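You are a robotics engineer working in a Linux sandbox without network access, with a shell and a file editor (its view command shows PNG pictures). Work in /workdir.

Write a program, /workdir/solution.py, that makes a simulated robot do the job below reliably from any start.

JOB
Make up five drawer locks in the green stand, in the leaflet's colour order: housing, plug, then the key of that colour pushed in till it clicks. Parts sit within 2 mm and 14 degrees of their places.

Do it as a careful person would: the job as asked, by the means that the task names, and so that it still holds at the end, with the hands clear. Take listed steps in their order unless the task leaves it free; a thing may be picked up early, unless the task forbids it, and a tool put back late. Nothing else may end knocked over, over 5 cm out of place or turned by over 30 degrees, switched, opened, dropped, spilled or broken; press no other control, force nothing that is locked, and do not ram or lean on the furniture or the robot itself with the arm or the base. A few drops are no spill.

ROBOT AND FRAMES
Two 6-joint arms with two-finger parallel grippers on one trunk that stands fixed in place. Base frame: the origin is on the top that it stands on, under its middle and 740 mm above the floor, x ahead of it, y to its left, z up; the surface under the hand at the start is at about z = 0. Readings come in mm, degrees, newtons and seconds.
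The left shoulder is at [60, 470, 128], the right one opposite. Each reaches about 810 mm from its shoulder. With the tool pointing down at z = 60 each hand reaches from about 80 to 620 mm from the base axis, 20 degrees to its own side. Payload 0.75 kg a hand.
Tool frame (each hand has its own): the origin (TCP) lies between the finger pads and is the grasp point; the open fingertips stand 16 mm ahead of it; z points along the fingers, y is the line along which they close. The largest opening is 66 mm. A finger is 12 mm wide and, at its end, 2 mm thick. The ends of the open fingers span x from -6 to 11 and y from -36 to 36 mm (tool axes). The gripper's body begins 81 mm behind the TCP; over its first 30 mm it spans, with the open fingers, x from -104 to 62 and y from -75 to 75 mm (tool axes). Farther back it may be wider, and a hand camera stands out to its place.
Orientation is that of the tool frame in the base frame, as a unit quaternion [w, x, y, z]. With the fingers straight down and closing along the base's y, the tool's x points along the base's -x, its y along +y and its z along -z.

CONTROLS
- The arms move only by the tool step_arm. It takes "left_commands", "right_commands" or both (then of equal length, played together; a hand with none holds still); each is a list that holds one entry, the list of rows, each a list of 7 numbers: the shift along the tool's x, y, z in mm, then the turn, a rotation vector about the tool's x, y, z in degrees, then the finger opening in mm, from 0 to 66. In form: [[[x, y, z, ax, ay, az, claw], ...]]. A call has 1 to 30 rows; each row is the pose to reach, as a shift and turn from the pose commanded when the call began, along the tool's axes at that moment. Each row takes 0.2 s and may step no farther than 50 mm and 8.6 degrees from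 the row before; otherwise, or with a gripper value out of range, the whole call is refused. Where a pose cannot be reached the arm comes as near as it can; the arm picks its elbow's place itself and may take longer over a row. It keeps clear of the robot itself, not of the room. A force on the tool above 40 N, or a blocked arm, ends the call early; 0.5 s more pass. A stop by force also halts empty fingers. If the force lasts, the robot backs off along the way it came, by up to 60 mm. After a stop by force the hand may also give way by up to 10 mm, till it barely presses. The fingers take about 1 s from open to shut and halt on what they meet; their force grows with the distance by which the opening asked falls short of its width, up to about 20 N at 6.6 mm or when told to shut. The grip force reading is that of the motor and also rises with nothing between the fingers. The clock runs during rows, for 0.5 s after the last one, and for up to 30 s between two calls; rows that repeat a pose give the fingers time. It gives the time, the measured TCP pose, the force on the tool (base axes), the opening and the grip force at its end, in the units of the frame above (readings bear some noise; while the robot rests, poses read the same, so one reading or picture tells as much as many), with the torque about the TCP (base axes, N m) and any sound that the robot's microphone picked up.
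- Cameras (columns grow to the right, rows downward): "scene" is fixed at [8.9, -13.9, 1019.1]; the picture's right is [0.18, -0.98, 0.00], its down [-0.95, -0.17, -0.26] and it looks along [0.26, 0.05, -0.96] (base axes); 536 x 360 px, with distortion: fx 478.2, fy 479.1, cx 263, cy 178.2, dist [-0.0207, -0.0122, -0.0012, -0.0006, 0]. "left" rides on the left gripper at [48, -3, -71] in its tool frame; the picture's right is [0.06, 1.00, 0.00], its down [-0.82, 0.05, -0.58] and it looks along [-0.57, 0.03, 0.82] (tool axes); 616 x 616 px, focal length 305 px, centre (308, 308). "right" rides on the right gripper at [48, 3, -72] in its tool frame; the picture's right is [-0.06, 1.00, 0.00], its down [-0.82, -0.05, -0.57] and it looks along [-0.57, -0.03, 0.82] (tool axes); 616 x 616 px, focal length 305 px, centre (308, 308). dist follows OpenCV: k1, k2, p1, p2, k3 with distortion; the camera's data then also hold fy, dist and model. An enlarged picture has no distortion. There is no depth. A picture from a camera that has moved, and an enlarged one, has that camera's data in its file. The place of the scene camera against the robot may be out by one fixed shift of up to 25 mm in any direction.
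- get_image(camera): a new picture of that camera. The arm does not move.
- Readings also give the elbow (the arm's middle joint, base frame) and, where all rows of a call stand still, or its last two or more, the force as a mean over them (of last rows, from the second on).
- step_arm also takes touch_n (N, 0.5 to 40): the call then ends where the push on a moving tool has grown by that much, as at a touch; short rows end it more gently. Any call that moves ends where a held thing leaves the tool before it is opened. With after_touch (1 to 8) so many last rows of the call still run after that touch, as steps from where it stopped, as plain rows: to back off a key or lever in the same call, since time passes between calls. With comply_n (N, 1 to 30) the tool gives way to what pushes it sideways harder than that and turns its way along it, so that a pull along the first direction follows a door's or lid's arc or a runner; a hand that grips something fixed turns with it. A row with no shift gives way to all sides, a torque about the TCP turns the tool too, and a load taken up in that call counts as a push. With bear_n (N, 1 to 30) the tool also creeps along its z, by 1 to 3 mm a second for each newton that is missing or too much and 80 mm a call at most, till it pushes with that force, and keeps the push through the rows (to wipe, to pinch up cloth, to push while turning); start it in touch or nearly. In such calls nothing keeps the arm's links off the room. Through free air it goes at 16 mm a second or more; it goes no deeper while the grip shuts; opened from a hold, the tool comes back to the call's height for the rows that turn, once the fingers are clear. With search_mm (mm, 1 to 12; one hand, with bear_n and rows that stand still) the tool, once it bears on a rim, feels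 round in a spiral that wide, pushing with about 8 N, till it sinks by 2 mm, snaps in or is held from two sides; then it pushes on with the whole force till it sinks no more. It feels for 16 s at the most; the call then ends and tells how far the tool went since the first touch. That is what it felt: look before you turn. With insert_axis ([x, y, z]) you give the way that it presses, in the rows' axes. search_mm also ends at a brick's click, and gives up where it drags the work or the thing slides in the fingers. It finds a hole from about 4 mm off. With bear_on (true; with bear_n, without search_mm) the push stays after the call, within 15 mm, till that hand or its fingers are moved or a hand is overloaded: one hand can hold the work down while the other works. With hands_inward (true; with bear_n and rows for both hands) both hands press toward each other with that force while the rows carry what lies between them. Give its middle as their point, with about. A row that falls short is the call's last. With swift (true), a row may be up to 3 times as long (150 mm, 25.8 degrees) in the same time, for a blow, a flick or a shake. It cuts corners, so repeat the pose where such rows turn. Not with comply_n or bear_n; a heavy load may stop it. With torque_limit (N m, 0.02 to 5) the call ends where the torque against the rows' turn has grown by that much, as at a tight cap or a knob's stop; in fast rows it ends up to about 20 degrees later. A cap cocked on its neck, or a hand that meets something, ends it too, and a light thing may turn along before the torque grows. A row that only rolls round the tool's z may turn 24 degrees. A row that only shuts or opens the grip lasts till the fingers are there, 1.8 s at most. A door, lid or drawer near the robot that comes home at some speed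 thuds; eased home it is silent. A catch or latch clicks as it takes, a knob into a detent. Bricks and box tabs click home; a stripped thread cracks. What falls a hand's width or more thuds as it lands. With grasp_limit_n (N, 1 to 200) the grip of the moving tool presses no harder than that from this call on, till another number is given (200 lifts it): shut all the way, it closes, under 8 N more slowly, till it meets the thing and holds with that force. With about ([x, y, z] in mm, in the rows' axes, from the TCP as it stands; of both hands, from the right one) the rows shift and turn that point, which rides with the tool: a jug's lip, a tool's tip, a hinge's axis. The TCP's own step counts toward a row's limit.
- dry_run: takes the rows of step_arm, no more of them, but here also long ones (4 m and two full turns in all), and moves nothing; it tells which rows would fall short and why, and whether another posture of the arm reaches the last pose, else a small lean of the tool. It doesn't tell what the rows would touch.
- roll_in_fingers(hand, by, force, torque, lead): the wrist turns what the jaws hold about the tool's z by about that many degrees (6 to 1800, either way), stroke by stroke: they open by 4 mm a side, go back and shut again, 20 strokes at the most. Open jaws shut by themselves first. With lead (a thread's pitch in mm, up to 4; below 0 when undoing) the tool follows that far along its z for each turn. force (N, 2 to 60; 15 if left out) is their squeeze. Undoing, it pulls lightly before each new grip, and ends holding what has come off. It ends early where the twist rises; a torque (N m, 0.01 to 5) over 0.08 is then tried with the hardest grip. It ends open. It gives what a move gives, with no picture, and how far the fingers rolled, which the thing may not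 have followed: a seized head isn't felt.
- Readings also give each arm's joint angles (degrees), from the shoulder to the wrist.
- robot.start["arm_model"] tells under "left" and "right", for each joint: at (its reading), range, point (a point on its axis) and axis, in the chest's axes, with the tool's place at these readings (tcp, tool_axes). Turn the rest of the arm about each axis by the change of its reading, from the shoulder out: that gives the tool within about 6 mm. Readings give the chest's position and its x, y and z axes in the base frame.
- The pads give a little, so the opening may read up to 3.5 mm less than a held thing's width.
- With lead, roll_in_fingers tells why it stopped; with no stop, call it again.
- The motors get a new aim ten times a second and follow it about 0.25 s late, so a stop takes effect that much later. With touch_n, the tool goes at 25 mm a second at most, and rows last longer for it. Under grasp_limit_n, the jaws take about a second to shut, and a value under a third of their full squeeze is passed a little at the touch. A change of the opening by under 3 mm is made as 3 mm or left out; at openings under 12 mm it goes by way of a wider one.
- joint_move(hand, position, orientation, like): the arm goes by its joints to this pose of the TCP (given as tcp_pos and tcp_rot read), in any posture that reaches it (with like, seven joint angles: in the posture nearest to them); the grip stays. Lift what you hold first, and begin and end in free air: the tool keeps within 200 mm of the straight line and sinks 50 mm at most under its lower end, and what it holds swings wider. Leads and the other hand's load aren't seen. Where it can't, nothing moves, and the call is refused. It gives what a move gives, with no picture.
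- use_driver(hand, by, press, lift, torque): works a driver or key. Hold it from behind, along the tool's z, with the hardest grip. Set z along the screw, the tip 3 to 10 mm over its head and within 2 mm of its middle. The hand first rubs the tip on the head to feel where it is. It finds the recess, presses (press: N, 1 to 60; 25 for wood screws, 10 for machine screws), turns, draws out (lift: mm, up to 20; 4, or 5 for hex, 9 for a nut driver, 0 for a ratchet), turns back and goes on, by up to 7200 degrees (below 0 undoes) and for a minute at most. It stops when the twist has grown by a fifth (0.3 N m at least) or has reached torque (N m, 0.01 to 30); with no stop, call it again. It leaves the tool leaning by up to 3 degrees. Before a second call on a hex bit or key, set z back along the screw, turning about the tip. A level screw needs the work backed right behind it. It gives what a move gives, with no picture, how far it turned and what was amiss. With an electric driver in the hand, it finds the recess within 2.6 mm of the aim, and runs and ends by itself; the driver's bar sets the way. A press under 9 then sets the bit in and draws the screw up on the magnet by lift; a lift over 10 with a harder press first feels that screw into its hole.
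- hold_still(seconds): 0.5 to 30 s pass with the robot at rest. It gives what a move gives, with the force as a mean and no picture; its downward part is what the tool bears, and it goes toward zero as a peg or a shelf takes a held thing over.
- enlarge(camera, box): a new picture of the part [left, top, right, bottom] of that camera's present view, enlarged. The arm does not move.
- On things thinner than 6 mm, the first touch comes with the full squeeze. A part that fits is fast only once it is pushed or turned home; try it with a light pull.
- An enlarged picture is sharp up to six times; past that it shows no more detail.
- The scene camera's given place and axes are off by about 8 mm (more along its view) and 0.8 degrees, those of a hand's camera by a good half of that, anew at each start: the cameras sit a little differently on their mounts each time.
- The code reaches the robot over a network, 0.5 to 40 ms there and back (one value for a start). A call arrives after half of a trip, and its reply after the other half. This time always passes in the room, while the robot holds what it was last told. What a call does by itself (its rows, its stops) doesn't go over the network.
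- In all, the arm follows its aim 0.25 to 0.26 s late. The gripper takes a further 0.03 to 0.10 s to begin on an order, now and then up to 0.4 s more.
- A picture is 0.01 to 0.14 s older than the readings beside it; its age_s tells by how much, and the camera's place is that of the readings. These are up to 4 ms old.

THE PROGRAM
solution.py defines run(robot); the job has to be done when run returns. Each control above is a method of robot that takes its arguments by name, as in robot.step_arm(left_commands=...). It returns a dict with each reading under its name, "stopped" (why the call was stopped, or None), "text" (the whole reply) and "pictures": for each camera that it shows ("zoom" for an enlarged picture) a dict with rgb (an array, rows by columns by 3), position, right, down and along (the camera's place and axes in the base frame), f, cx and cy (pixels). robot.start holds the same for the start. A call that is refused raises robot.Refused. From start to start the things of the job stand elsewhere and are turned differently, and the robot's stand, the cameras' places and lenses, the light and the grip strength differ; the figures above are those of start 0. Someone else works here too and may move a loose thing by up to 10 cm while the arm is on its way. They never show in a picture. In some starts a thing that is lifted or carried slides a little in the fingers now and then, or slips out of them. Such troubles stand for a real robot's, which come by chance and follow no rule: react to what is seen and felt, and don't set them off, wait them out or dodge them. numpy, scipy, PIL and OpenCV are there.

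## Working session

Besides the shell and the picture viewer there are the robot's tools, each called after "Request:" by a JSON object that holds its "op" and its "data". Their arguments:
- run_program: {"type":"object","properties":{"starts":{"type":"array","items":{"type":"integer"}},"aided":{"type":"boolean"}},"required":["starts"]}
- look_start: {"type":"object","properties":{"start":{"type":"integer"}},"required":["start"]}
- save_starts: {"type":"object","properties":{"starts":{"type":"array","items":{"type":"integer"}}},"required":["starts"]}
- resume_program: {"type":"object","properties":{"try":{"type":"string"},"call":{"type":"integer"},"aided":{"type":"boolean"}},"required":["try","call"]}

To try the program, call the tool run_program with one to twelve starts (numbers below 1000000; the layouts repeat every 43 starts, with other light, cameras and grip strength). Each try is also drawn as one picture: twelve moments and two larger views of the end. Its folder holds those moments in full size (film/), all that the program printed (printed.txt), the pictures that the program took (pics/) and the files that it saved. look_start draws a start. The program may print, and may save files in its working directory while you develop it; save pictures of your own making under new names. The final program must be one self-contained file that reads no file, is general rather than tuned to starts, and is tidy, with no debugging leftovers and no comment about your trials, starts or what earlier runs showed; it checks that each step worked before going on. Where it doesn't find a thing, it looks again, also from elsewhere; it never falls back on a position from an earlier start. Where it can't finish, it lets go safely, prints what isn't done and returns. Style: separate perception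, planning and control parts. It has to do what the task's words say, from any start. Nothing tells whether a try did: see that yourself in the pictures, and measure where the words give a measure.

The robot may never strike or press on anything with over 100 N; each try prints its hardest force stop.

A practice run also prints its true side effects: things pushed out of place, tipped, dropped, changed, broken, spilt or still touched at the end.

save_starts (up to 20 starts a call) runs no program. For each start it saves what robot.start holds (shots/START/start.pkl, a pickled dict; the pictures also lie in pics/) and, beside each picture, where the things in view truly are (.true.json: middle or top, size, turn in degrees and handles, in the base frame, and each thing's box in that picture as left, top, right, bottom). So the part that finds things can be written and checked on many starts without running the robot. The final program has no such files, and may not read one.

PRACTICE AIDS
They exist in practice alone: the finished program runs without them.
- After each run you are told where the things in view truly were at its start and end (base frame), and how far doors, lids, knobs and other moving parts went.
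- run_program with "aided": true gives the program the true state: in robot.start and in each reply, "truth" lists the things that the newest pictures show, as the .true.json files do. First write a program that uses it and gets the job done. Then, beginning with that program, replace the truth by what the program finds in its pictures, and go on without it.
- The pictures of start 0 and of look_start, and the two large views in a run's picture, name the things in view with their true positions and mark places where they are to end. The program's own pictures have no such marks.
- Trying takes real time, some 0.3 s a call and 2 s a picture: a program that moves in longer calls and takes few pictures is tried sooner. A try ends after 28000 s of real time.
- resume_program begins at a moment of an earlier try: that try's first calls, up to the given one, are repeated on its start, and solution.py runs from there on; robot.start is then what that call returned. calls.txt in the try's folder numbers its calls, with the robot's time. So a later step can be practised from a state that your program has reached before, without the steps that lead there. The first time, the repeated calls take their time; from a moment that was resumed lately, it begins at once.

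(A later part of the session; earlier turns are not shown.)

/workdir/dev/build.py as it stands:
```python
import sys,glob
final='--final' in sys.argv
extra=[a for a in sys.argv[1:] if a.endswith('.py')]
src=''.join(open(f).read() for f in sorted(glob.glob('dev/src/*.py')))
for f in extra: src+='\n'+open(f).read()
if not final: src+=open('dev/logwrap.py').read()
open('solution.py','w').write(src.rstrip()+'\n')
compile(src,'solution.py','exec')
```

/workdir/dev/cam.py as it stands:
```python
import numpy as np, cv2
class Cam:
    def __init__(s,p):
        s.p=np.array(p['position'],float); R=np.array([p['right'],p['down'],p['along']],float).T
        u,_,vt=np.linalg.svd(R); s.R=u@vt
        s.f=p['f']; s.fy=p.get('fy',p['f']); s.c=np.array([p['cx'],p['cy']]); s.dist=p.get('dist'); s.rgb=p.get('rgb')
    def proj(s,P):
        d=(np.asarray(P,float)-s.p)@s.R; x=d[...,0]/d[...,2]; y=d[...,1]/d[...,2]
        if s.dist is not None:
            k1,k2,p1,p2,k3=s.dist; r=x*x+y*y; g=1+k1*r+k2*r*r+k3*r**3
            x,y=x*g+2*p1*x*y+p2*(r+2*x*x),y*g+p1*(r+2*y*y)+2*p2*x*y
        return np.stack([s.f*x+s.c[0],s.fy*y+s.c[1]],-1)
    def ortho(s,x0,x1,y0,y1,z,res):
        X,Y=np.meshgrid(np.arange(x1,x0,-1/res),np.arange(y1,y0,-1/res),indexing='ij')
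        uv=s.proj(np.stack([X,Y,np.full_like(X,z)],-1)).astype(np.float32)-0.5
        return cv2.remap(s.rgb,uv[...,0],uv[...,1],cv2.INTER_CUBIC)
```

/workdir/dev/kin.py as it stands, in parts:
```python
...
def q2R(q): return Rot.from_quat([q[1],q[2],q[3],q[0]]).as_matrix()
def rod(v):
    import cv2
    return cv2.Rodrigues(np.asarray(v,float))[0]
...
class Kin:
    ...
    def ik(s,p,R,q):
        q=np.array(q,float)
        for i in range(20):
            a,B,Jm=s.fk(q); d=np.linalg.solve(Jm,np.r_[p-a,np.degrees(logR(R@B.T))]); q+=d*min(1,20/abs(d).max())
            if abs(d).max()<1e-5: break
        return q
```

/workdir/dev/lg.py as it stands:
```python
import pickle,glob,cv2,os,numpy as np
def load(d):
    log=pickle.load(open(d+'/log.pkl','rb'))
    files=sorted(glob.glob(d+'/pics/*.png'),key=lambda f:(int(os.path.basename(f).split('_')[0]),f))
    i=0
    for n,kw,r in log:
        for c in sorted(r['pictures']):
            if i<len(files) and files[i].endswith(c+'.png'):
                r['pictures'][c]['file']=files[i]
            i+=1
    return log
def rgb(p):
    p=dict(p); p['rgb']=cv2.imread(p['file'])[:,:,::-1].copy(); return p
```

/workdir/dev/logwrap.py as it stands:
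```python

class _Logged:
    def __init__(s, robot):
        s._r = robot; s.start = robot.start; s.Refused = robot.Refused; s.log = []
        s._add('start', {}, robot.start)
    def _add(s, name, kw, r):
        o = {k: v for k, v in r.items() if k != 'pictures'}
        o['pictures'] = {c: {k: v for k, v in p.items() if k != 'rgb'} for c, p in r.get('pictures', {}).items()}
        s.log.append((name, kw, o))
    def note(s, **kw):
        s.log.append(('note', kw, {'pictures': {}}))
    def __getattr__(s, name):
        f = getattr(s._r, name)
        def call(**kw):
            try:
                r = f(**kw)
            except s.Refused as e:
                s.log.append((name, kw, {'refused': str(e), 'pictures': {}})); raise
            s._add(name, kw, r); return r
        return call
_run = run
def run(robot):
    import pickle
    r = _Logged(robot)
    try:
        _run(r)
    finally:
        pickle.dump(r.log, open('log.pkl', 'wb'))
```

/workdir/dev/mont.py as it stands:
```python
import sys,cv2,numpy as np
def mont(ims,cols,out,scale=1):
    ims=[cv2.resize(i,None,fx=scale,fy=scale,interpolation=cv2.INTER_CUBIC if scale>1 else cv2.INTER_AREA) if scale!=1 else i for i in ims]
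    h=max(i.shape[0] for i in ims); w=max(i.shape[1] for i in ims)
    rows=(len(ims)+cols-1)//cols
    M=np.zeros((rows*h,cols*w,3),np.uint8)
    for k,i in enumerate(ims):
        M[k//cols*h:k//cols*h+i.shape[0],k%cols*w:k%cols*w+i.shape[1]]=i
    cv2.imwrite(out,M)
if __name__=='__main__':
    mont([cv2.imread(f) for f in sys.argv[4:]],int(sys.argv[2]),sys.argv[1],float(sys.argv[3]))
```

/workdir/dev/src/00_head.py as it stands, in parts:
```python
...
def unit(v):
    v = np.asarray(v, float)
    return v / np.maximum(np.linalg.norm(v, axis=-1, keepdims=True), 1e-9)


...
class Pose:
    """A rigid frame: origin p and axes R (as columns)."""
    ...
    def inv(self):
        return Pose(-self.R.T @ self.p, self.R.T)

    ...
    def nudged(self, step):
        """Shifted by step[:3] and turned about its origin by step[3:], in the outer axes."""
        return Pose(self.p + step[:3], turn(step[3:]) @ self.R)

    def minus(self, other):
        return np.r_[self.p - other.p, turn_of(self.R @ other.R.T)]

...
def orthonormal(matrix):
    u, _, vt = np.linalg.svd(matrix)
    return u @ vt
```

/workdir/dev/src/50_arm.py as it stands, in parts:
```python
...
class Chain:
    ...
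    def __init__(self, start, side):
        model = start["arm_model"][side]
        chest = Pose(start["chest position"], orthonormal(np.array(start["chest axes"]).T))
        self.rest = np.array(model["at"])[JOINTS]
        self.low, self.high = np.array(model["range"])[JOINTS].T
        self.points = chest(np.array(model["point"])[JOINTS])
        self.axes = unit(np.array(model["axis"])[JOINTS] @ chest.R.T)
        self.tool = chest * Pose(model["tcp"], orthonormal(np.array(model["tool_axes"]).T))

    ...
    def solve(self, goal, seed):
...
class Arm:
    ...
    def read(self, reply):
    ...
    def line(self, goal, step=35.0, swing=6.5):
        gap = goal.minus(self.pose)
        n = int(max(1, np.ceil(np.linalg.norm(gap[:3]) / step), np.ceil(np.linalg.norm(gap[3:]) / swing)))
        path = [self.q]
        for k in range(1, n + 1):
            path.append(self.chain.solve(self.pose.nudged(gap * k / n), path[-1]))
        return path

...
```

```bash
cd /workdir; cat > dev/t3.py <<'E'
import sys; sys.path.insert(0,'dev')
from kin import *; import lg
np.set_printoptions(suppress=True,precision=2,linewidth=170)
for d in ['runs/008_start0','runs/008_start7']:
  log=lg.load(d); st=log[0][2]
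  for side in ['left','right']:
    K=Kin(st,side)
    pc=np.array(st[side+'_tcp_pos']); Rc=np.diag([-1.,1,-1])
    out=[]; qp=np.array(st[side+'_joint angles'])[J]
    for n,kw,r in log:
        if n=='step_arm' and side+'_commands' in kw:
            rows=np.array(kw[side+'_commands'][0]); row=rows[-1]
            qr=np.array(r[side+'_joint angles'])[J]
            pc=pc+Rc@row[:3]; Rc=Rc@rod(np.radians(row[3:6]))
            qm=K.ik(np.array(r[side+'_tcp_pos']),q2R(r[side+'_tcp_rot']),qr); qc=K.ik(pc,Rc,qr)
            out.append(np.r_[qm-qp,qc-qm,len(rows),r[side+'_contact_force'],r[side+'_moment']]); qp=qm
    out=np.array(out)
    if d[-1]=='0' and side=='left':
        for o in out[8:23]: print(o[:6],o[6:12],o[12])
    for j in range(6):
        s=''
        for lo,hi in((0.08,1),(3,200)):
            for sg in(1,-1):
                m=(out[:,j]*sg>lo)&(out[:,j]*sg<hi)
                if m.sum(): s+=' %5.2f+-%.2f(%2d)'%(out[m,6+j].mean(),out[m,6+j].std(),m.sum())
        print(side,j,s)
E
python3 dev/t3.py; python3 - <<'E'
import sys; sys.path.insert(0,'/workdir/dev')
import lg
log=lg.load('/workdir/runs/008_start0')
for n,kw,r in log:
    if n=='get_image' and kw['camera']=='left': print(r.keys(), r['truth'][:2], r['pictures']['left']['file']); break
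E
```

```text
[-15.46  -6.4   27.49  13.58 -32.25  41.59] [ 0.05 -1.19  1.27  0.1  -1.76  0.41] 11.0
[ 0.21 -0.21  0.96 -0.34 -1.23  0.16] [ 0.34 -1.08  1.09 -0.22 -1.54  0.63] 2.0
[ 0.08  0.2  -0.07  0.09  0.35  0.16] [ 0.28  0.24  0.16  0.1  -1.28  0.58] 2.0
[ 0.02 -0.04 -0.13  0.08 -0.33  0.38] [ 0.03 -1.18  0.18  0.02 -1.41  0.21] 2.0
[ 0.09 -0.33  0.09 -0.62 -0.02  0.13] [-0.13 -0.9   0.09  0.28 -0.86 -0.47] 2.0
[   6.45   19.82  -36.72   -8.2    28.59 -117.91] [ 0.14 -0.19  0.29 -0.13 -0.97  0.24] 21.0
[-0.12 -0.1  -0.2   0.2  -0.16  0.54] [-0.04 -1.88  0.52  0.12 -1.39  0.48] 2.0
[ 0.02 -0.3   0.37 -0.04 -0.16 -0.34] [ 0.15 -1.78  1.1  -0.21 -1.24  0.4 ] 2.0
[-0.   -0.01  0.07  0.   -0.07  0.34] [ 0.15 -0.2   0.14 -0.24 -0.69  0.48] 2.0
[-0.02 -0.01  0.01  0.04  0.12 -0.37] [ 0.19 -0.14 -0.   -0.32 -0.67  0.46] 2.0
[ -4.44 -21.19  37.01  12.38 -31.15  47.95] [ 0.1  -1.16  1.04  0.1  -1.69  0.6 ] 11.0
[ 0.04  0.29  0.1  -0.3  -0.36  0.44] [ 0.29  0.34 -0.05 -0.17 -1.42  0.25] 2.0
[ 0.1  -0.13 -0.1   0.04  0.31 -0.08] [ 0.22 -0.98 -0.    0.13 -1.24 -0.14] 2.0
[-0.1   0.08  0.01  0.25 -0.43 -0.52] [ 0.05  0.4  -0.09 -0.08 -1.27  0.14] 2.0
[ 0.05  0.13 -0.14 -0.53  0.23  0.8 ] [-0.01  0.28  0.05  0.02 -0.96 -0.05] 2.0
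left 0   0.20+-0.16( 7) -0.06+-0.06( 5)  0.07+-0.10( 6)  0.10+-0.10( 8)
left 1  -0.13+-0.75( 9) -1.45+-0.34(10)  0.00+-0.16( 7) -1.10+-0.17(10)
left 2   0.62+-0.50( 9)  0.14+-0.36(12)  0.98+-0.33(10)  0.06+-0.23( 7)
left 3   0.06+-0.15(12) -0.04+-0.13(10)  0.34+-0.21( 5) -0.19+-0.19( 6)
left 4  -1.00+-0.25(11) -1.18+-0.24(11) -0.92+-0.13( 7) -1.36+-0.31( 9)
left 5   0.21+-0.30(12)  0.15+-0.24( 7)  0.37+-0.24( 9)  0.11+-0.18( 8)
right 0   0.06+-0.06( 5) -0.13+-0.10( 6)  0.17+-0.27( 5)  0.02+-0.20(10)
right 1   0.23+-0.12( 9) -0.79+-0.63( 8)  0.17+-0.29( 6) -0.66+-0.30( 7)
right 2   0.59+-0.34(10) -0.02+-0.23(10)  0.67+-0.25( 8) -0.10+-0.29( 8)
right 3   0.15+-0.21(13)  0.02+-0.12( 8)  0.26+-0.11( 6) -0.18+-0.17( 6)
right 4  -0.92+-0.19(11) -1.10+-0.24( 8) -0.94+-0.20( 8) -1.25+-0.35( 7)
right 5   0.08+-0.21( 9)  0.03+-0.19(11)  0.34+-0.17( 9)  0.07+-0.35( 7)
left 0   0.12+-0.05( 5) -0.20+-0.10( 4) -0.01+-0.12( 6) -0.16+-0.25( 8)
left 1   0.11+-0.23( 9) -1.40+-0.38(10)  0.04+-0.14( 7) -1.01+-0.24(10)
left 2   0.69+-0.22( 7)  0.19+-0.53(15)  0.75+-0.20(10) -0.18+-0.19( 7)
left 3   0.24+-0.12( 9)  0.02+-0.09( 9)  0.34+-0.18( 5) -0.14+-0.14( 5)
left 4  -0.94+-0.28(12) -0.97+-0.28(11) -0.66+-0.21( 7) -1.11+-0.23( 9)
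left 5  -0.15+-0.20( 8) -0.23+-0.21(11)  0.04+-0.21( 9) -0.28+-0.28( 8)
right 0   0.19+-0.05( 5)  0.08+-0.05( 5)  0.16+-0.18( 6)  0.24+-0.36(10)
right 1   0.51+-0.11( 9) -0.81+-0.18( 9)  0.58+-0.17( 5) -0.52+-0.20( 8)
right 2   0.59+-0.20(10) -0.15+-0.15(10)  0.59+-0.21( 8) -0.14+-0.27( 8)
right 3   0.06+-0.11( 9) -0.08+-0.17(12)  0.23+-0.09( 6) -0.37+-0.20( 6)
right 4  -0.68+-0.11(11) -0.91+-0.09( 8) -0.71+-0.10( 8) -0.79+-0.35( 7)
right 5   0.20+-0.08( 7)  0.03+-0.18( 9)  0.23+-0.22( 9)  0.32+-0.44( 7)
dict_keys(['stopped', 'text', 'taken', 'truth', 'pictures']) [{'name': 'drawer lock housing', 'centre': [330.0, 357.0, 12.0], 'size': [23.0, 23.0, 24.0], 'yaw': 151.0, 'tilt': 0, 'foot_top_z': [0.0, 24.0]}, {'name': 'green-capped plug', 'centre': [205.0, 242.0, 17.0], 'size': [15.0, 15.0, 33.0], 'yaw': -175.0, 'tilt': 0, 'foot_top_z': [0.0, 33.0]}] /workdir/runs/008_start0/pics/007_left.png
```

```bash
cd /workdir
F=($(ls runs/008_start0/pics/*.png | tail -n +4)); python3 dev/mont.py view/m1.png 3 0.9 ${F[1]} ${F[3]} ${F[7]} ${F[4]} ${F[6]} ${F[9]}
```

```text
(no output)
```

View /workdir/view/m1.png

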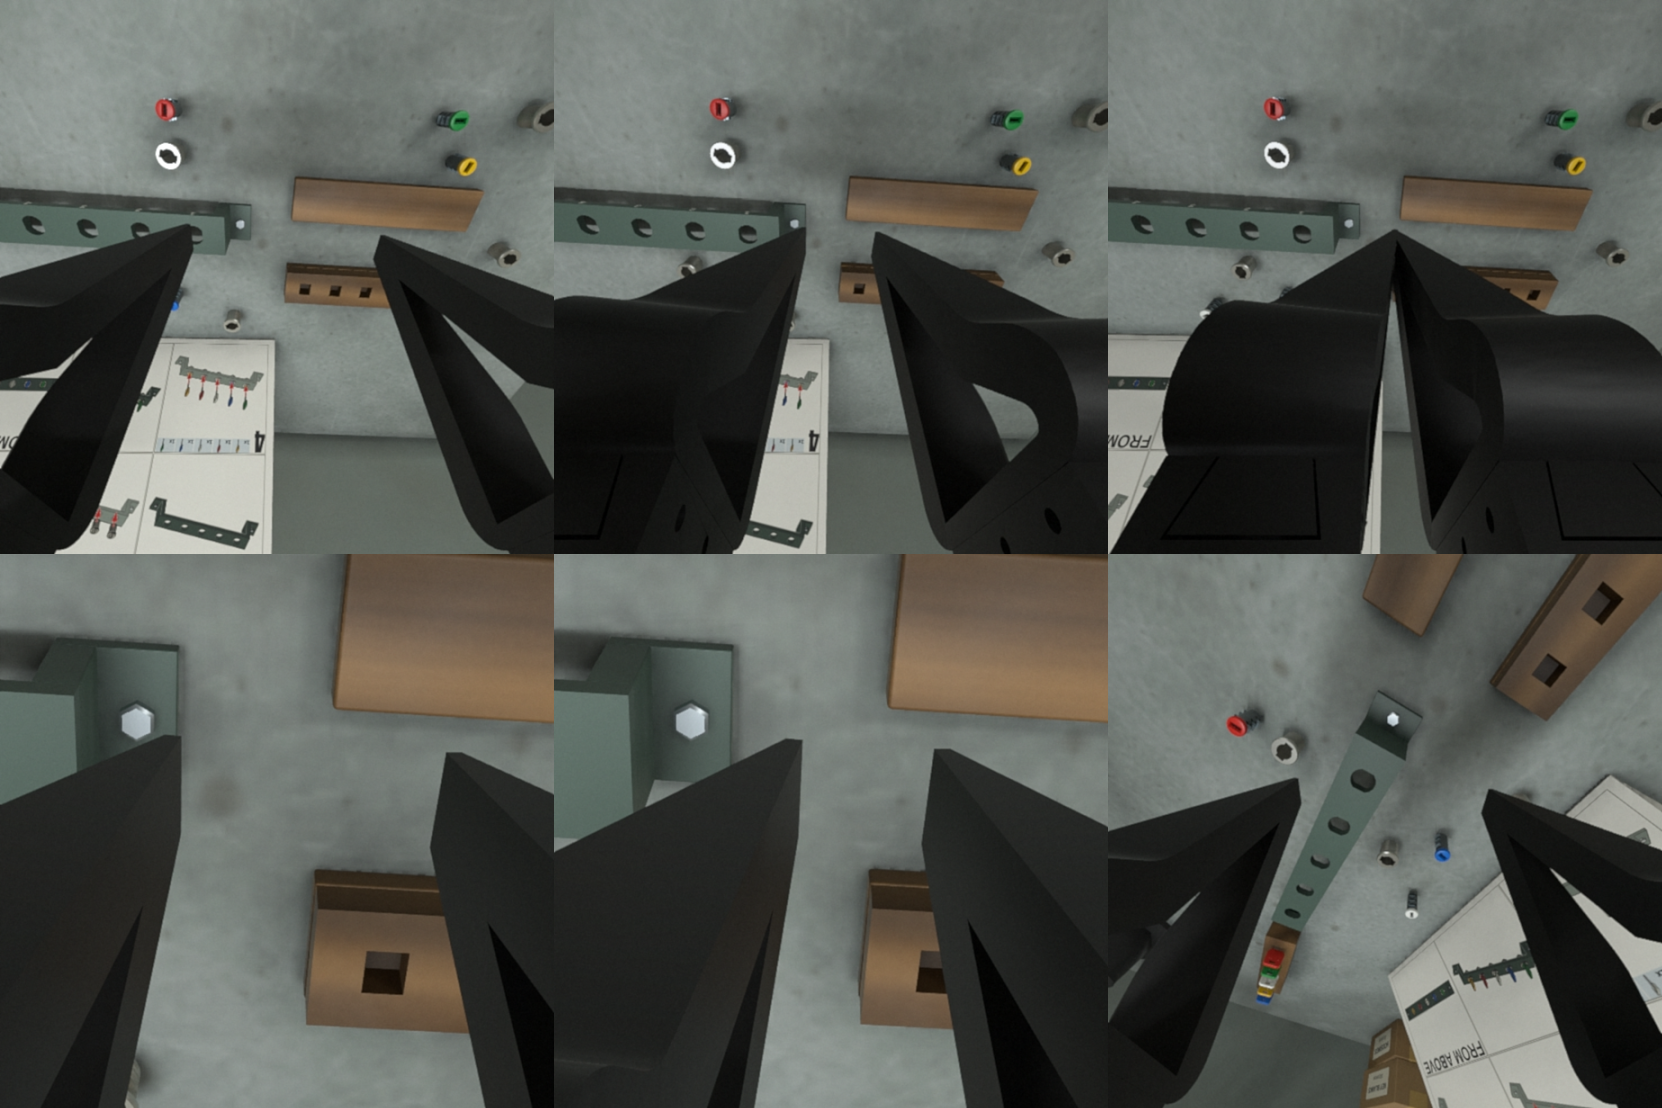

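```bash
cd /workdir; cat > dev/t1.py <<'E'
import sys,json,glob; sys.path.insert(0,'dev')
from cam import *; from mont import mont
def ld(f):
    p=json.load(open(f+'.json')); p['rgb']=cv2.imread(f+'.png'); return Cam(p)
ims=[]
for f in ['runs/006_start0/pics/013_scene','runs/005_start0/pics/010_left','runs/005_start0/pics/000_right']:
    im=ld(f).ortho(260,360,-210,130,40,4); im=np.clip(im*1.5,0,255).astype(np.uint8)
    for k in range(0,im.shape[1],40): cv2.line(im,(k,0),(k,10),(0,0,255))
    ims.append(im)
mont(ims,1,'view/m1.png')
E
python3 dev/t1.py
```

```text
(no output)
```

View /workdir/view/m1.png

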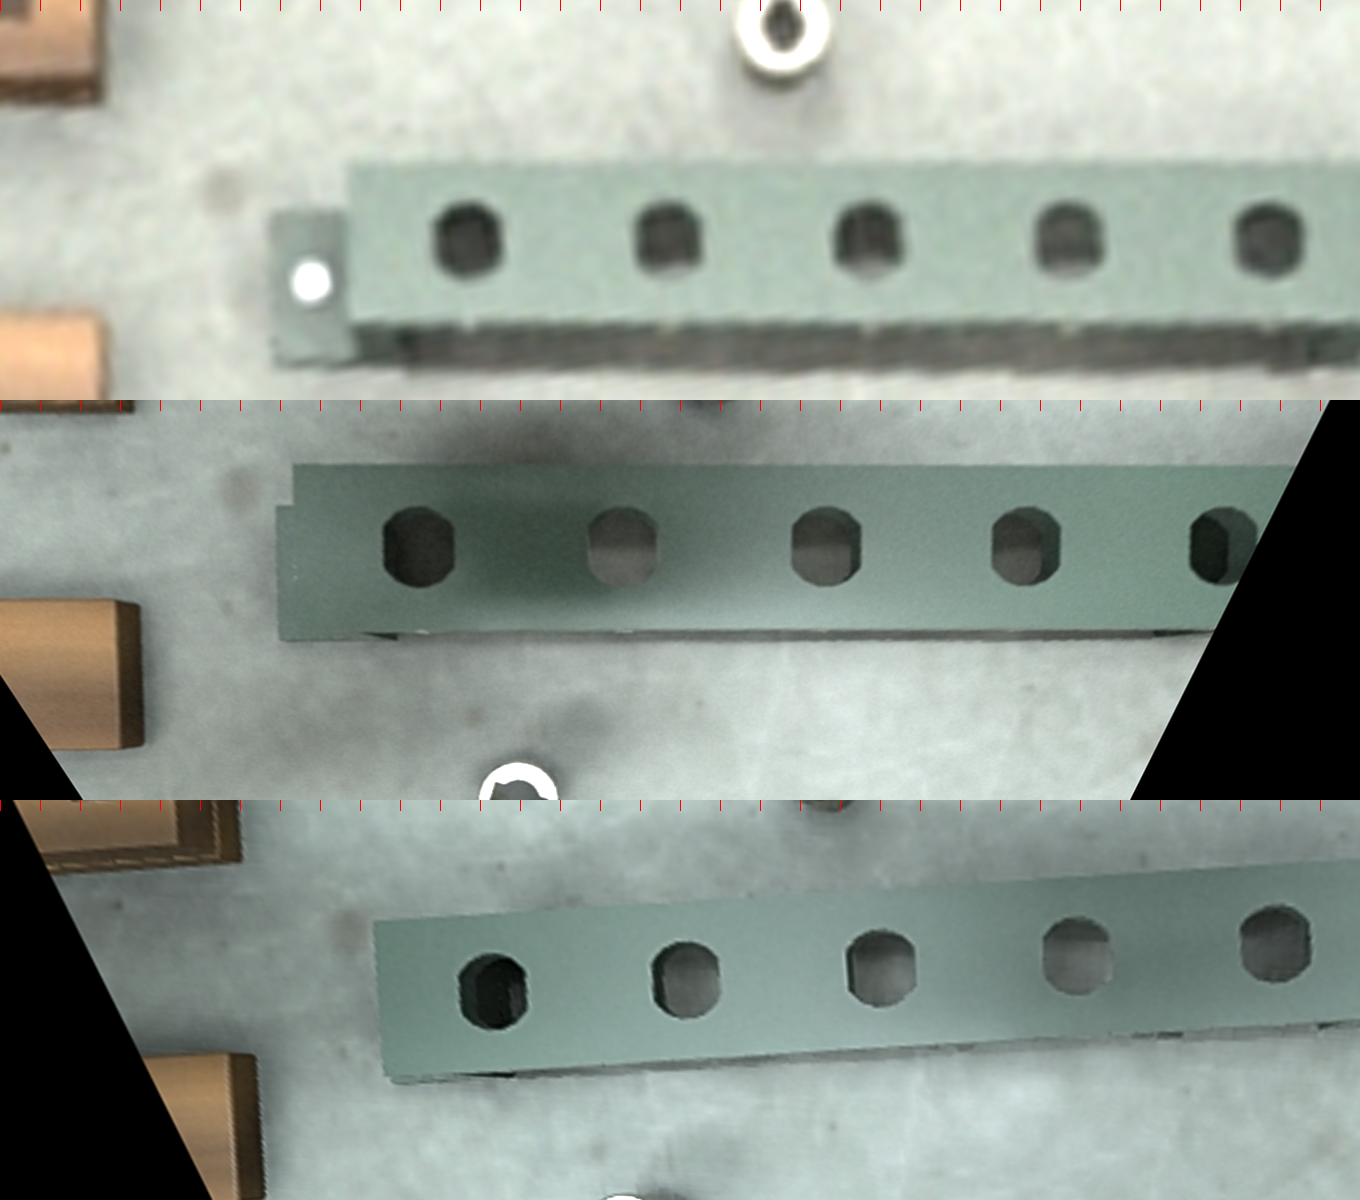

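```bash
cd /workdir; cat > dev/src/20_vision.py <<'E'

# ---------------------------------------------------------------- perception: pictures and edge fitting


class View:
    """A picture together with its camera."""

    def __init__(self, picture):
        axes = np.array([picture["right"], picture["down"], picture["along"]], float).T
        self.camera = Pose(picture["position"], orthonormal(axes))
        self.focal = np.array([picture["f"], picture.get("fy", picture["f"])], float)
        self.centre = np.array([picture["cx"], picture["cy"]], float)
        self.dist = picture.get("dist")
        self.rgb = np.ascontiguousarray(picture["rgb"])
        self.size = np.array(self.rgb.shape[1::-1])
        self.hidden = np.zeros(self.rgb.shape[:2], np.uint8)
        self._tones = {}

    def tone(self, blur=0.7):
        """Logarithm of the smoothed colours, in which contrasts don't depend on the light."""
        blur = round(blur, 1)
        if blur not in self._tones:
            self._tones[blur] = np.log(cv2.GaussianBlur(self.rgb.astype(np.float32), (0, 0), blur) + 20)
        return self._tones[blur]

    def depth(self, points):
        return (np.asarray(points, float) - self.camera.p) @ self.camera.R[:, 2]

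    def scale(self, point):
        """Pixels to the millimetre at a point."""
        return self.focal[0] / max(float(self.depth(point)), 10.0)

    def project(self, points):
        local = (np.asarray(points, float) - self.camera.p) @ self.camera.R
        xy = local[..., :2] / np.maximum(local[..., 2:], 1.0)
        if self.dist is not None:
            k1, k2, p1, p2, k3 = self.dist
            x, y = xy[..., 0], xy[..., 1]
            r = np.minimum(x * x + y * y, 1.5)
            gain = 1 + r * (k1 + r * (k2 + r * k3))
            xy = np.stack([x * gain + 2 * p1 * x * y + p2 * (r + 2 * x * x),
                           y * gain + 2 * p2 * x * y + p1 * (r + 2 * y * y)], -1)
        return xy * self.focal + self.centre

    def ray(self, uv):
        xy = (np.asarray(uv, float) - self.centre) / self.focal
        return np.concatenate([xy, np.ones_like(xy[..., :1])], -1) @ self.camera.R.T

    def on_level(self, uv, z):
        ray = self.ray(uv)
        return self.camera.p + ray * (z - self.camera.p[2]) / np.minimum(ray[..., 2:], -1e-3)

    def shows(self, uv, margin=3):
        inside = np.all((uv >= margin) & (uv < self.size - margin), -1)
        at = np.clip(uv, 0, self.size - 1).astype(int)
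        return inside & (self.hidden[at[..., 1], at[..., 0]] == 0)

    def hide(self, points):
        """Marks the outline of a convex body as not to be looked at."""
        hull = cv2.convexHull(np.clip(self.project(points), -2e4, 2e4).astype(np.int32))
        cv2.fillConvexPoly(self.hidden, hull, 1)


def sample(image, uv):
    """Bilinear samples of an image; uv counts from the picture's corner."""
    uv = np.asarray(uv, np.float32) - 0.5
    flat = uv.reshape(-1, 2)
    count = len(flat)
    flat = np.pad(flat, ((0, -count % 512), (0, 0))).reshape(-1, 512, 2)
    out = cv2.remap(image, flat, None, cv2.INTER_LINEAR, borderMode=cv2.BORDER_REPLICATE)
    return out.reshape(-1, *image.shape[2:])[:count].reshape(*uv.shape[:-1], *image.shape[2:])


def strokes(points, gap, closed=False, dark=0):
    """Edge samples along a polyline, as rows of point, tangent and dark side (1 left, -1 right, 0 either)."""
    points = np.asarray(points, float)
    if closed:
        points = np.vstack([points, points[:1]])
    rows = []
    for a, b in zip(points, points[1:]):
        n = max(1, int(round(np.linalg.norm(b - a) / gap)))
        at = a + (np.arange(n)[:, None] + 0.5) / n * (b - a)
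        rows.append(np.c_[at, np.tile(unit(b - a), (n, 1)), np.full(n, dark)])
    return np.vstack(rows)


def ring(radius, z, count, dark=0):
    """Edge samples of a level circle round the z axis; its inside is on the left."""
    a = (np.arange(count) + 0.5) * 2 * np.pi / count
    c, s, zero = np.cos(a), np.sin(a), np.zeros(count)
    return np.c_[radius * c, radius * s, zero + z, -s, c, zero, zero + dark]


def placed(edges, pose):
    return np.c_[pose(edges[:, :3]), edges[:, 3:6] @ pose.R.T, edges[:, 6]]


def behind_box(points, eye, low, high):
    """Which points a box hides from the eye."""
    way = eye - points
    way = np.where(np.abs(way) < 1e-9, 1e-9, way)
    a, b = (np.array(low) + 0.05 - points) / way, (np.array(high) - 0.05 - points) / way
    enter, leave = np.minimum(a, b).max(1), np.maximum(a, b).min(1)
    return (enter < leave) & (leave > 0) & (enter < 1)


def image_edges(view, edges):
    """Where edge samples fall in a view, and the normals that point to their right side."""
    uv = view.project(edges[:, :3])
    along = unit(view.project(edges[:, :3] + 0.1 * edges[:, 3:6]) - uv)
    return uv, np.c_[-along[:, 1], along[:, 0]]


def contrast(change, dark):
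    """Strength, 0 to 1, of colour steps; a step with the wrong side dark counts for nothing."""
    size = (change ** 2).mean(-1) + 2 * change.var(-1)
    size = size * (change.sum(-1) * dark >= 0)
    return size / (size + 0.045 ** 2), np.sqrt(size)


def edge_peaks(view, uv, normal, dark, reach):
    """Offsets and strengths of the colour steps on each normal, within reach pixels."""
    step = max(1.0, round(reach / 10))
    half = int(np.ceil(reach / step)) + 2
    offsets = np.arange(-half, half + 1) * step
    at = uv[:, None] + offsets[None, :, None] * normal[:, None]
    along = (normal[:, ::-1] * [1, -1])[:, None] * 1.5 * step
    image = view.tone(0.7 * step)
    profile = (sample(image, at - along) + sample(image, at) + sample(image, at + along)) / 3
    strength, size = contrast(profile[:, 2:] - profile[:, :-2], dark[:, None])
    before, here, after = size[:, :-2], size[:, 1:-1], size[:, 2:]
    peak = (here > before) & (here >= after)
    fine = 0.5 * (before - after) / np.minimum(before - 2 * here + after, -1e-9)
    return offsets[2:-2] + np.where(peak, fine, 0) * step, peak * strength[:, 1:-1] * (0.8 + 0.2 * here / (here + 0.2))


class Fit:
    """Result of an edge fit: the pose, the share of edges met, and how many were in sight."""

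    def __init__(self, pose, score, count):
        self.pose, self.score, self.count = pose, score, count


def fit_edges(sights, pose, slack, reaches, prior=None):
    """Moves a pose till the edges of its model lie on the colour steps of the pictures.

    sights are pairs of a view and a model, which gives the edges that an eye in the model's frame sees.
    slack is the expected error of the prior pose in mm and degrees, reaches the search widths in mm.
    """
    prior = pose if prior is None else prior
    stiffness = 1 / np.maximum(np.asarray(slack, float), 1e-3) ** 2
    score, count = 0.0, 0
    for reach in reaches:
        found = []
        for view, model in sights:
            edges = placed(model(pose.inv()(view.camera.p)), pose)
            uv, normal = image_edges(view, edges)
            keep = view.shows(uv) & (view.depth(edges[:, :3]) > 15)
            if keep.sum() < 3:
                continue
            edges, uv, normal = edges[keep], uv[keep], normal[keep]
            pixels = max(2.5, reach * view.scale(edges[:, :3].mean(0)))
            gradient = np.stack([((view.project(edges[:, :3] + 0.01 * e) - uv) * normal).sum(1) for e in np.eye(3)], 1)
            jac = 100 * np.c_[gradient, np.radians(np.cross(edges[:, :3] - pose.p, gradient))]
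            found.append((jac, *edge_peaks(view, uv, normal, edges[:, 6], pixels), pixels))
        if not found:
            return Fit(pose, 0.0, 0)
        step, off = np.zeros(6), pose.minus(prior)
        for share in (0.6, 0.45, 0.33, 0.25, 0.25):
            lhs, rhs, met = np.diag(stiffness), -stiffness * off, []
            for jac, offsets, strengths, pixels in found:
                sigma = max(0.8, share * pixels)
                liking = strengths * np.exp(-0.5 * ((offsets - (jac @ step)[:, None]) / sigma) ** 2)
                best = liking.argmax(1)[:, None]
                liking, target = np.take_along_axis(liking, best, 1)[:, 0], np.take_along_axis(offsets, best, 1)[:, 0]
                weight = liking / sigma ** 2
                lhs, rhs = lhs + jac.T @ (jac * weight[:, None]), rhs + jac.T @ (weight * target)
                met.append(liking)
            step = np.linalg.solve(lhs, rhs)
        met = np.concatenate(met)
        pose, score, count = pose.nudged(step), float(met.mean()), len(met)
    return Fit(pose, score, count)


def slide_scores(view, edges, shifts, blur):
    """How well edges meet the picture's colour steps under each of some shifts in space."""
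    uv, normal = image_edges(view, edges)
    at = view.project(edges[None, :, :3] + shifts[:, None])
    image, side = view.tone(blur), normal * blur * 1.4
    strength, size = contrast(sample(image, at + side) - sample(image, at - side), edges[:, 6])
    seen = view.shows(at)
    strength = 0.5 * strength + 0.5 * size / (size + 0.15)
    return (strength * seen).sum(1) / np.maximum(seen.sum(1), 0.6 * len(edges))


def level_grid(span, step):
    a = np.arange(-span, span + step / 2, step)
    return np.stack([*np.meshgrid(a, a), np.zeros((len(a), len(a)))], -1).reshape(-1, 3)

E
cat > dev/tools.py <<'E'
import sys,glob,json,os; sys.path.insert(0,'/workdir/dev')
import lg
from mont import mont
for _f in sorted(glob.glob('/workdir/dev/src/*.py')): exec(compile(open(_f).read(),_f,'exec'))
from scipy.optimize import least_squares
np.set_printoptions(suppress=True,precision=2,linewidth=170)
def vw(p): return View(lg.rgb(p))
def ldv(f):
    p=json.load(open(f[:-4]+'.json')); p['file']=f; return vw(p)
def draw(view,edges,im=None,col=(0,255,255),sc=1,gain=1.0):
    if im is None: im=cv2.resize(np.clip(view.rgb[:,:,::-1]*gain,0,255).astype(np.uint8),None,fx=sc,fy=sc,interpolation=cv2.INTER_CUBIC)
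    if len(edges):
        uv=view.project(edges[:,:3])
        for p,ok in zip(uv,view.shows(uv)):
            if ok: cv2.circle(im,tuple(((p*sc-0.5)*16).astype(int)),14,col,-1,cv2.LINE_AA,4)
    return im
def shape_fit(items,model,par,free,reaches,slack=None,verbose=True):
    """items: list of dict(views=[(view,extra)],pose); model(par,eye,extra)->(edges,keepmask). Joint fit of poses and shape."""
    par=dict(par)
    for reach in reaches:
        n=len(free); H=np.eye(n)*1e-2; g=np.zeros(n); blocks=[]; tot=[]
        for it in items:
            pose=it['pose']; rows=[]
            for view,ex in it['views']:
                eye=pose.inv()(view.camera.p); e0,keep=model(par,eye,ex); e=placed(e0,pose)
                uv,nr=image_edges(view,e); keep=keep&view.shows(uv)
                if keep.sum()<3: continue
                e,uv,nr=e[keep],uv[keep],nr[keep]
                px=max(2.5,reach*view.scale(e[:,:3].mean(0)))
                o,s=edge_peaks(view,uv,nr,e[:,6],px); sg=max(0.8,px*0.4)
                l=s*np.exp(-.5*(o/sg)**2); b=l.argmax(1); ii=np.arange(len(b)); l=l[ii,b]; t=o[ii,b]; tot.append(l)
                Jp=np.stack([((view.project(pose.nudged(d*0.01)(e0[keep,:3]))-uv)*nr).sum(1)*100 for d in np.eye(6)],1)
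                Js=np.zeros((len(t),n))
                for k,nm in enumerate(free):
                    q=dict(par); q[nm]+=0.01
                    Js[:,k]=((view.project(pose(model(q,eye,ex)[0][keep,:3]))-uv)*nr).sum(1)*100
                rows.append((Jp,Js,t,l/sg**2))
            Jp,Js,t,w=[np.concatenate(x) for x in zip(*rows)]
            st=1/np.array(it.get('slack',slack or [20]*6))**2; off=pose.minus(it.get('prior',pose))
            A=Jp.T@(Jp*w[:,None])+np.diag(st); B=Jp.T@(Js*w[:,None]); a=Jp.T@(w*t)-st*off; Ai=np.linalg.inv(A)
            H+=Js.T@(Js*w[:,None])-B.T@Ai@B; g+=Js.T@(w*t)-B.T@Ai@a; blocks.append((Ai,B,a))
        d=np.linalg.solve(H,g)
        for k,nm in enumerate(free): par[nm]+=d[k]
        for it,(Ai,B,a) in zip(items,blocks): it['pose']=it['pose'].nudged(Ai@(a-B@d))
    if verbose: print('score %.2f'%np.concatenate(tot).mean(),' '.join('%s=%.2f(%.2f)'%(k,par[k],s) for k,s in zip(free,np.sqrt(np.diag(np.linalg.inv(H))))))
    return par
def line(a,b,n,dark=0):
    a=np.array(a,float);b=np.array(b,float)
    return np.c_[a+(np.arange(n)[:,None]+.5)/n*(b-a),np.tile(unit(b-a),(n,1)),np.full(n,dark)]
def tool_of(r,side):
    w,x,y,z=r[side+'_tcp_rot']; return Pose(r[side+'_tcp_pos'],Rotation.from_quat([x,y,z,w]).as_matrix())
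E
cat > dev/c_finger.py <<'E'
from tools import *
def model(p,eye,w):
    E=[]
    for s in (1,-1):
        y=lambda o: s*(w/2+p['y0']+o)
        A=(p['xa'],y(0),16); B=(p['xb'],y(0),p['zb']); C=(p['xc'],y(p['yc']),-25); A2=(p['xa'],y(p['t']),16); D=(p['xd'],y(p['yd']),0)
        E+=[line(A,B,10,-s),line(B,C,30,-s),line(A2,A,3,-s),line(D,A2,20,-s)]
    e=np.vstack(E); return e,np.ones(len(e),bool)
items=[]
for d in ['runs/008_start0','runs/008_start7']:
    log=lg.load(d)
    for side in ['left','right']:
        vs=[]
        for n,kw,r in log:
            if 'left_tcp_pos' in r: last=r
            if kw.get('camera')==side and len(vs)<7:
                v=vw(list(r['pictures'].values())[0]); v.camera=tool_of(last,side).inv()*v.camera; vs.append((v,last[side+'_grip_width']))
        print(vs[0][0].camera.p,vs[0][0].camera.R.T.ravel(),[w for v,w in vs])
        items.append(dict(views=vs[:6],pose=Pose(),prior=Pose(),slack=[3,3,3,.4,.4,.4]))
par=dict(y0=0,xa=7,xb=-2,zb=16,xc=-8,yc=0,t=1.5,xd=9,yd=10)
for it in items:
    ss=[(v,lambda eye,w=w:model(par,eye,w)[0]) for v,w in it['views']]
    it['pose']=fit_edges(ss,Pose(),it['slack'],[6,4,3]).pose
par=shape_fit(items,model,par,['xa','xb','xc','yd'],[4,3,2,2,1,1])
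par=shape_fit(items,model,par,['y0','xa','xb','zb','xc','yc','t','xd','yd'],[1,1,.5,.5,.3,.3])
for it in items: print(it['pose'].minus(Pose()))
it=items[2]
mont([draw(v,placed(model(par,0,w)[0],it['pose']),gain=1.6) for v,w in [it['views'][0],it['views'][3]]],2,'view/m1.png')
E
python3 dev/c_finger.py
```

```text
[ 47.24  -2.9  -71.97] [ 0.06  1.    0.   -0.82  0.05 -0.58 -0.57  0.03  0.82] [66.0, 40.0, 24.0, 24.0, 12.0, 12.0, 0.0]
[ 47.27   2.57 -71.09] [-0.06  1.    0.   -0.82 -0.05 -0.58 -0.57 -0.03  0.82] [66.0, 40.0, 24.0, 24.0, 12.0, 12.0, 0.0]
[ 47.58  -3.18 -71.76] [ 0.06  1.   -0.   -0.82  0.05 -0.58 -0.57  0.03  0.82] [66.0, 40.1, 24.0, 24.0, 12.0, 12.0, 0.0]
[ 47.81   2.88 -71.16] [-0.06  1.    0.   -0.82 -0.05 -0.58 -0.57 -0.04  0.82] [66.0, 40.1, 24.0, 24.0, 12.0, 12.0, 0.0]
score 0.16 xa=1.47(0.11) xb=-8.57(0.33) xc=-8.15(0.28) yd=0.35(0.38)
score 0.10 y0=-0.30(0.07) xa=6.70(1.46) xb=-2.71(1.46) zb=16.22(0.91) xc=-3.52(1.46) yc=0.34(0.13) t=-16.34(3.10) xd=14.32(1.46) yd=0.58(3.08)
[ 0.67 -1.37  2.68 -0.1   0.12  0.37]
[ 0.87  0.22 -4.12  0.68 -0.03 -0.9 ]
[-3.5  -0.04  3.13 -0.29 -0.16  0.37]
[ 2.02 -3.27 -5.71 -0.2   0.09  0.89]
```

View /workdir/view/m1.png

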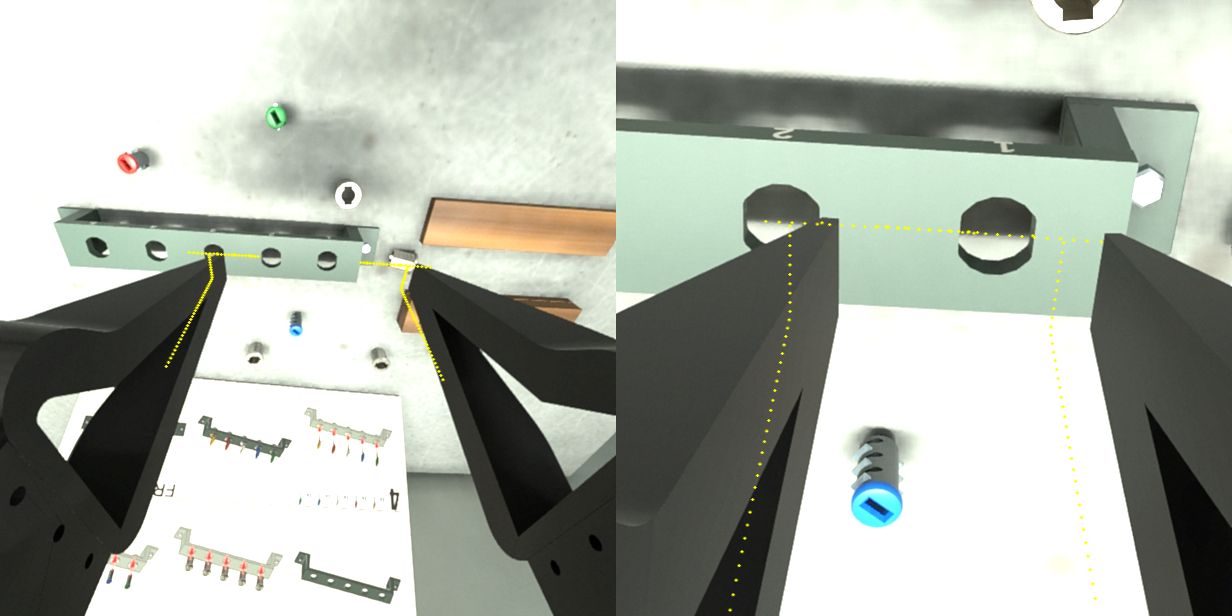

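```bash
cd /workdir; sed -i 's/,-s)/,s)/g; s/\[6,4,3\]/[10,6,4,3]/' dev/c_finger.py; python3 dev/c_finger.py | tail -6
```

```text
score 0.69 xa=5.95(0.16) xb=-3.83(0.18) xc=-7.26(0.21) yd=8.90(0.34)
score 0.84 y0=-0.11(0.01) xa=6.04(1.44) xb=-3.72(1.44) zb=15.37(0.20) xc=-18.66(1.45) yc=4.25(0.05) t=1.64(0.06) xd=8.73(1.44) yd=9.83(0.22)
[ 0.27  3.05 -1.07  0.83  0.1   0.4 ]
[ 1.4  -4.38  4.65 -0.58 -0.08 -0.84]
[-4.59  4.51  7.49  0.7   0.27  0.45]
[ 2.83  1.02 -0.21 -0.17 -0.3  -0.51]
```

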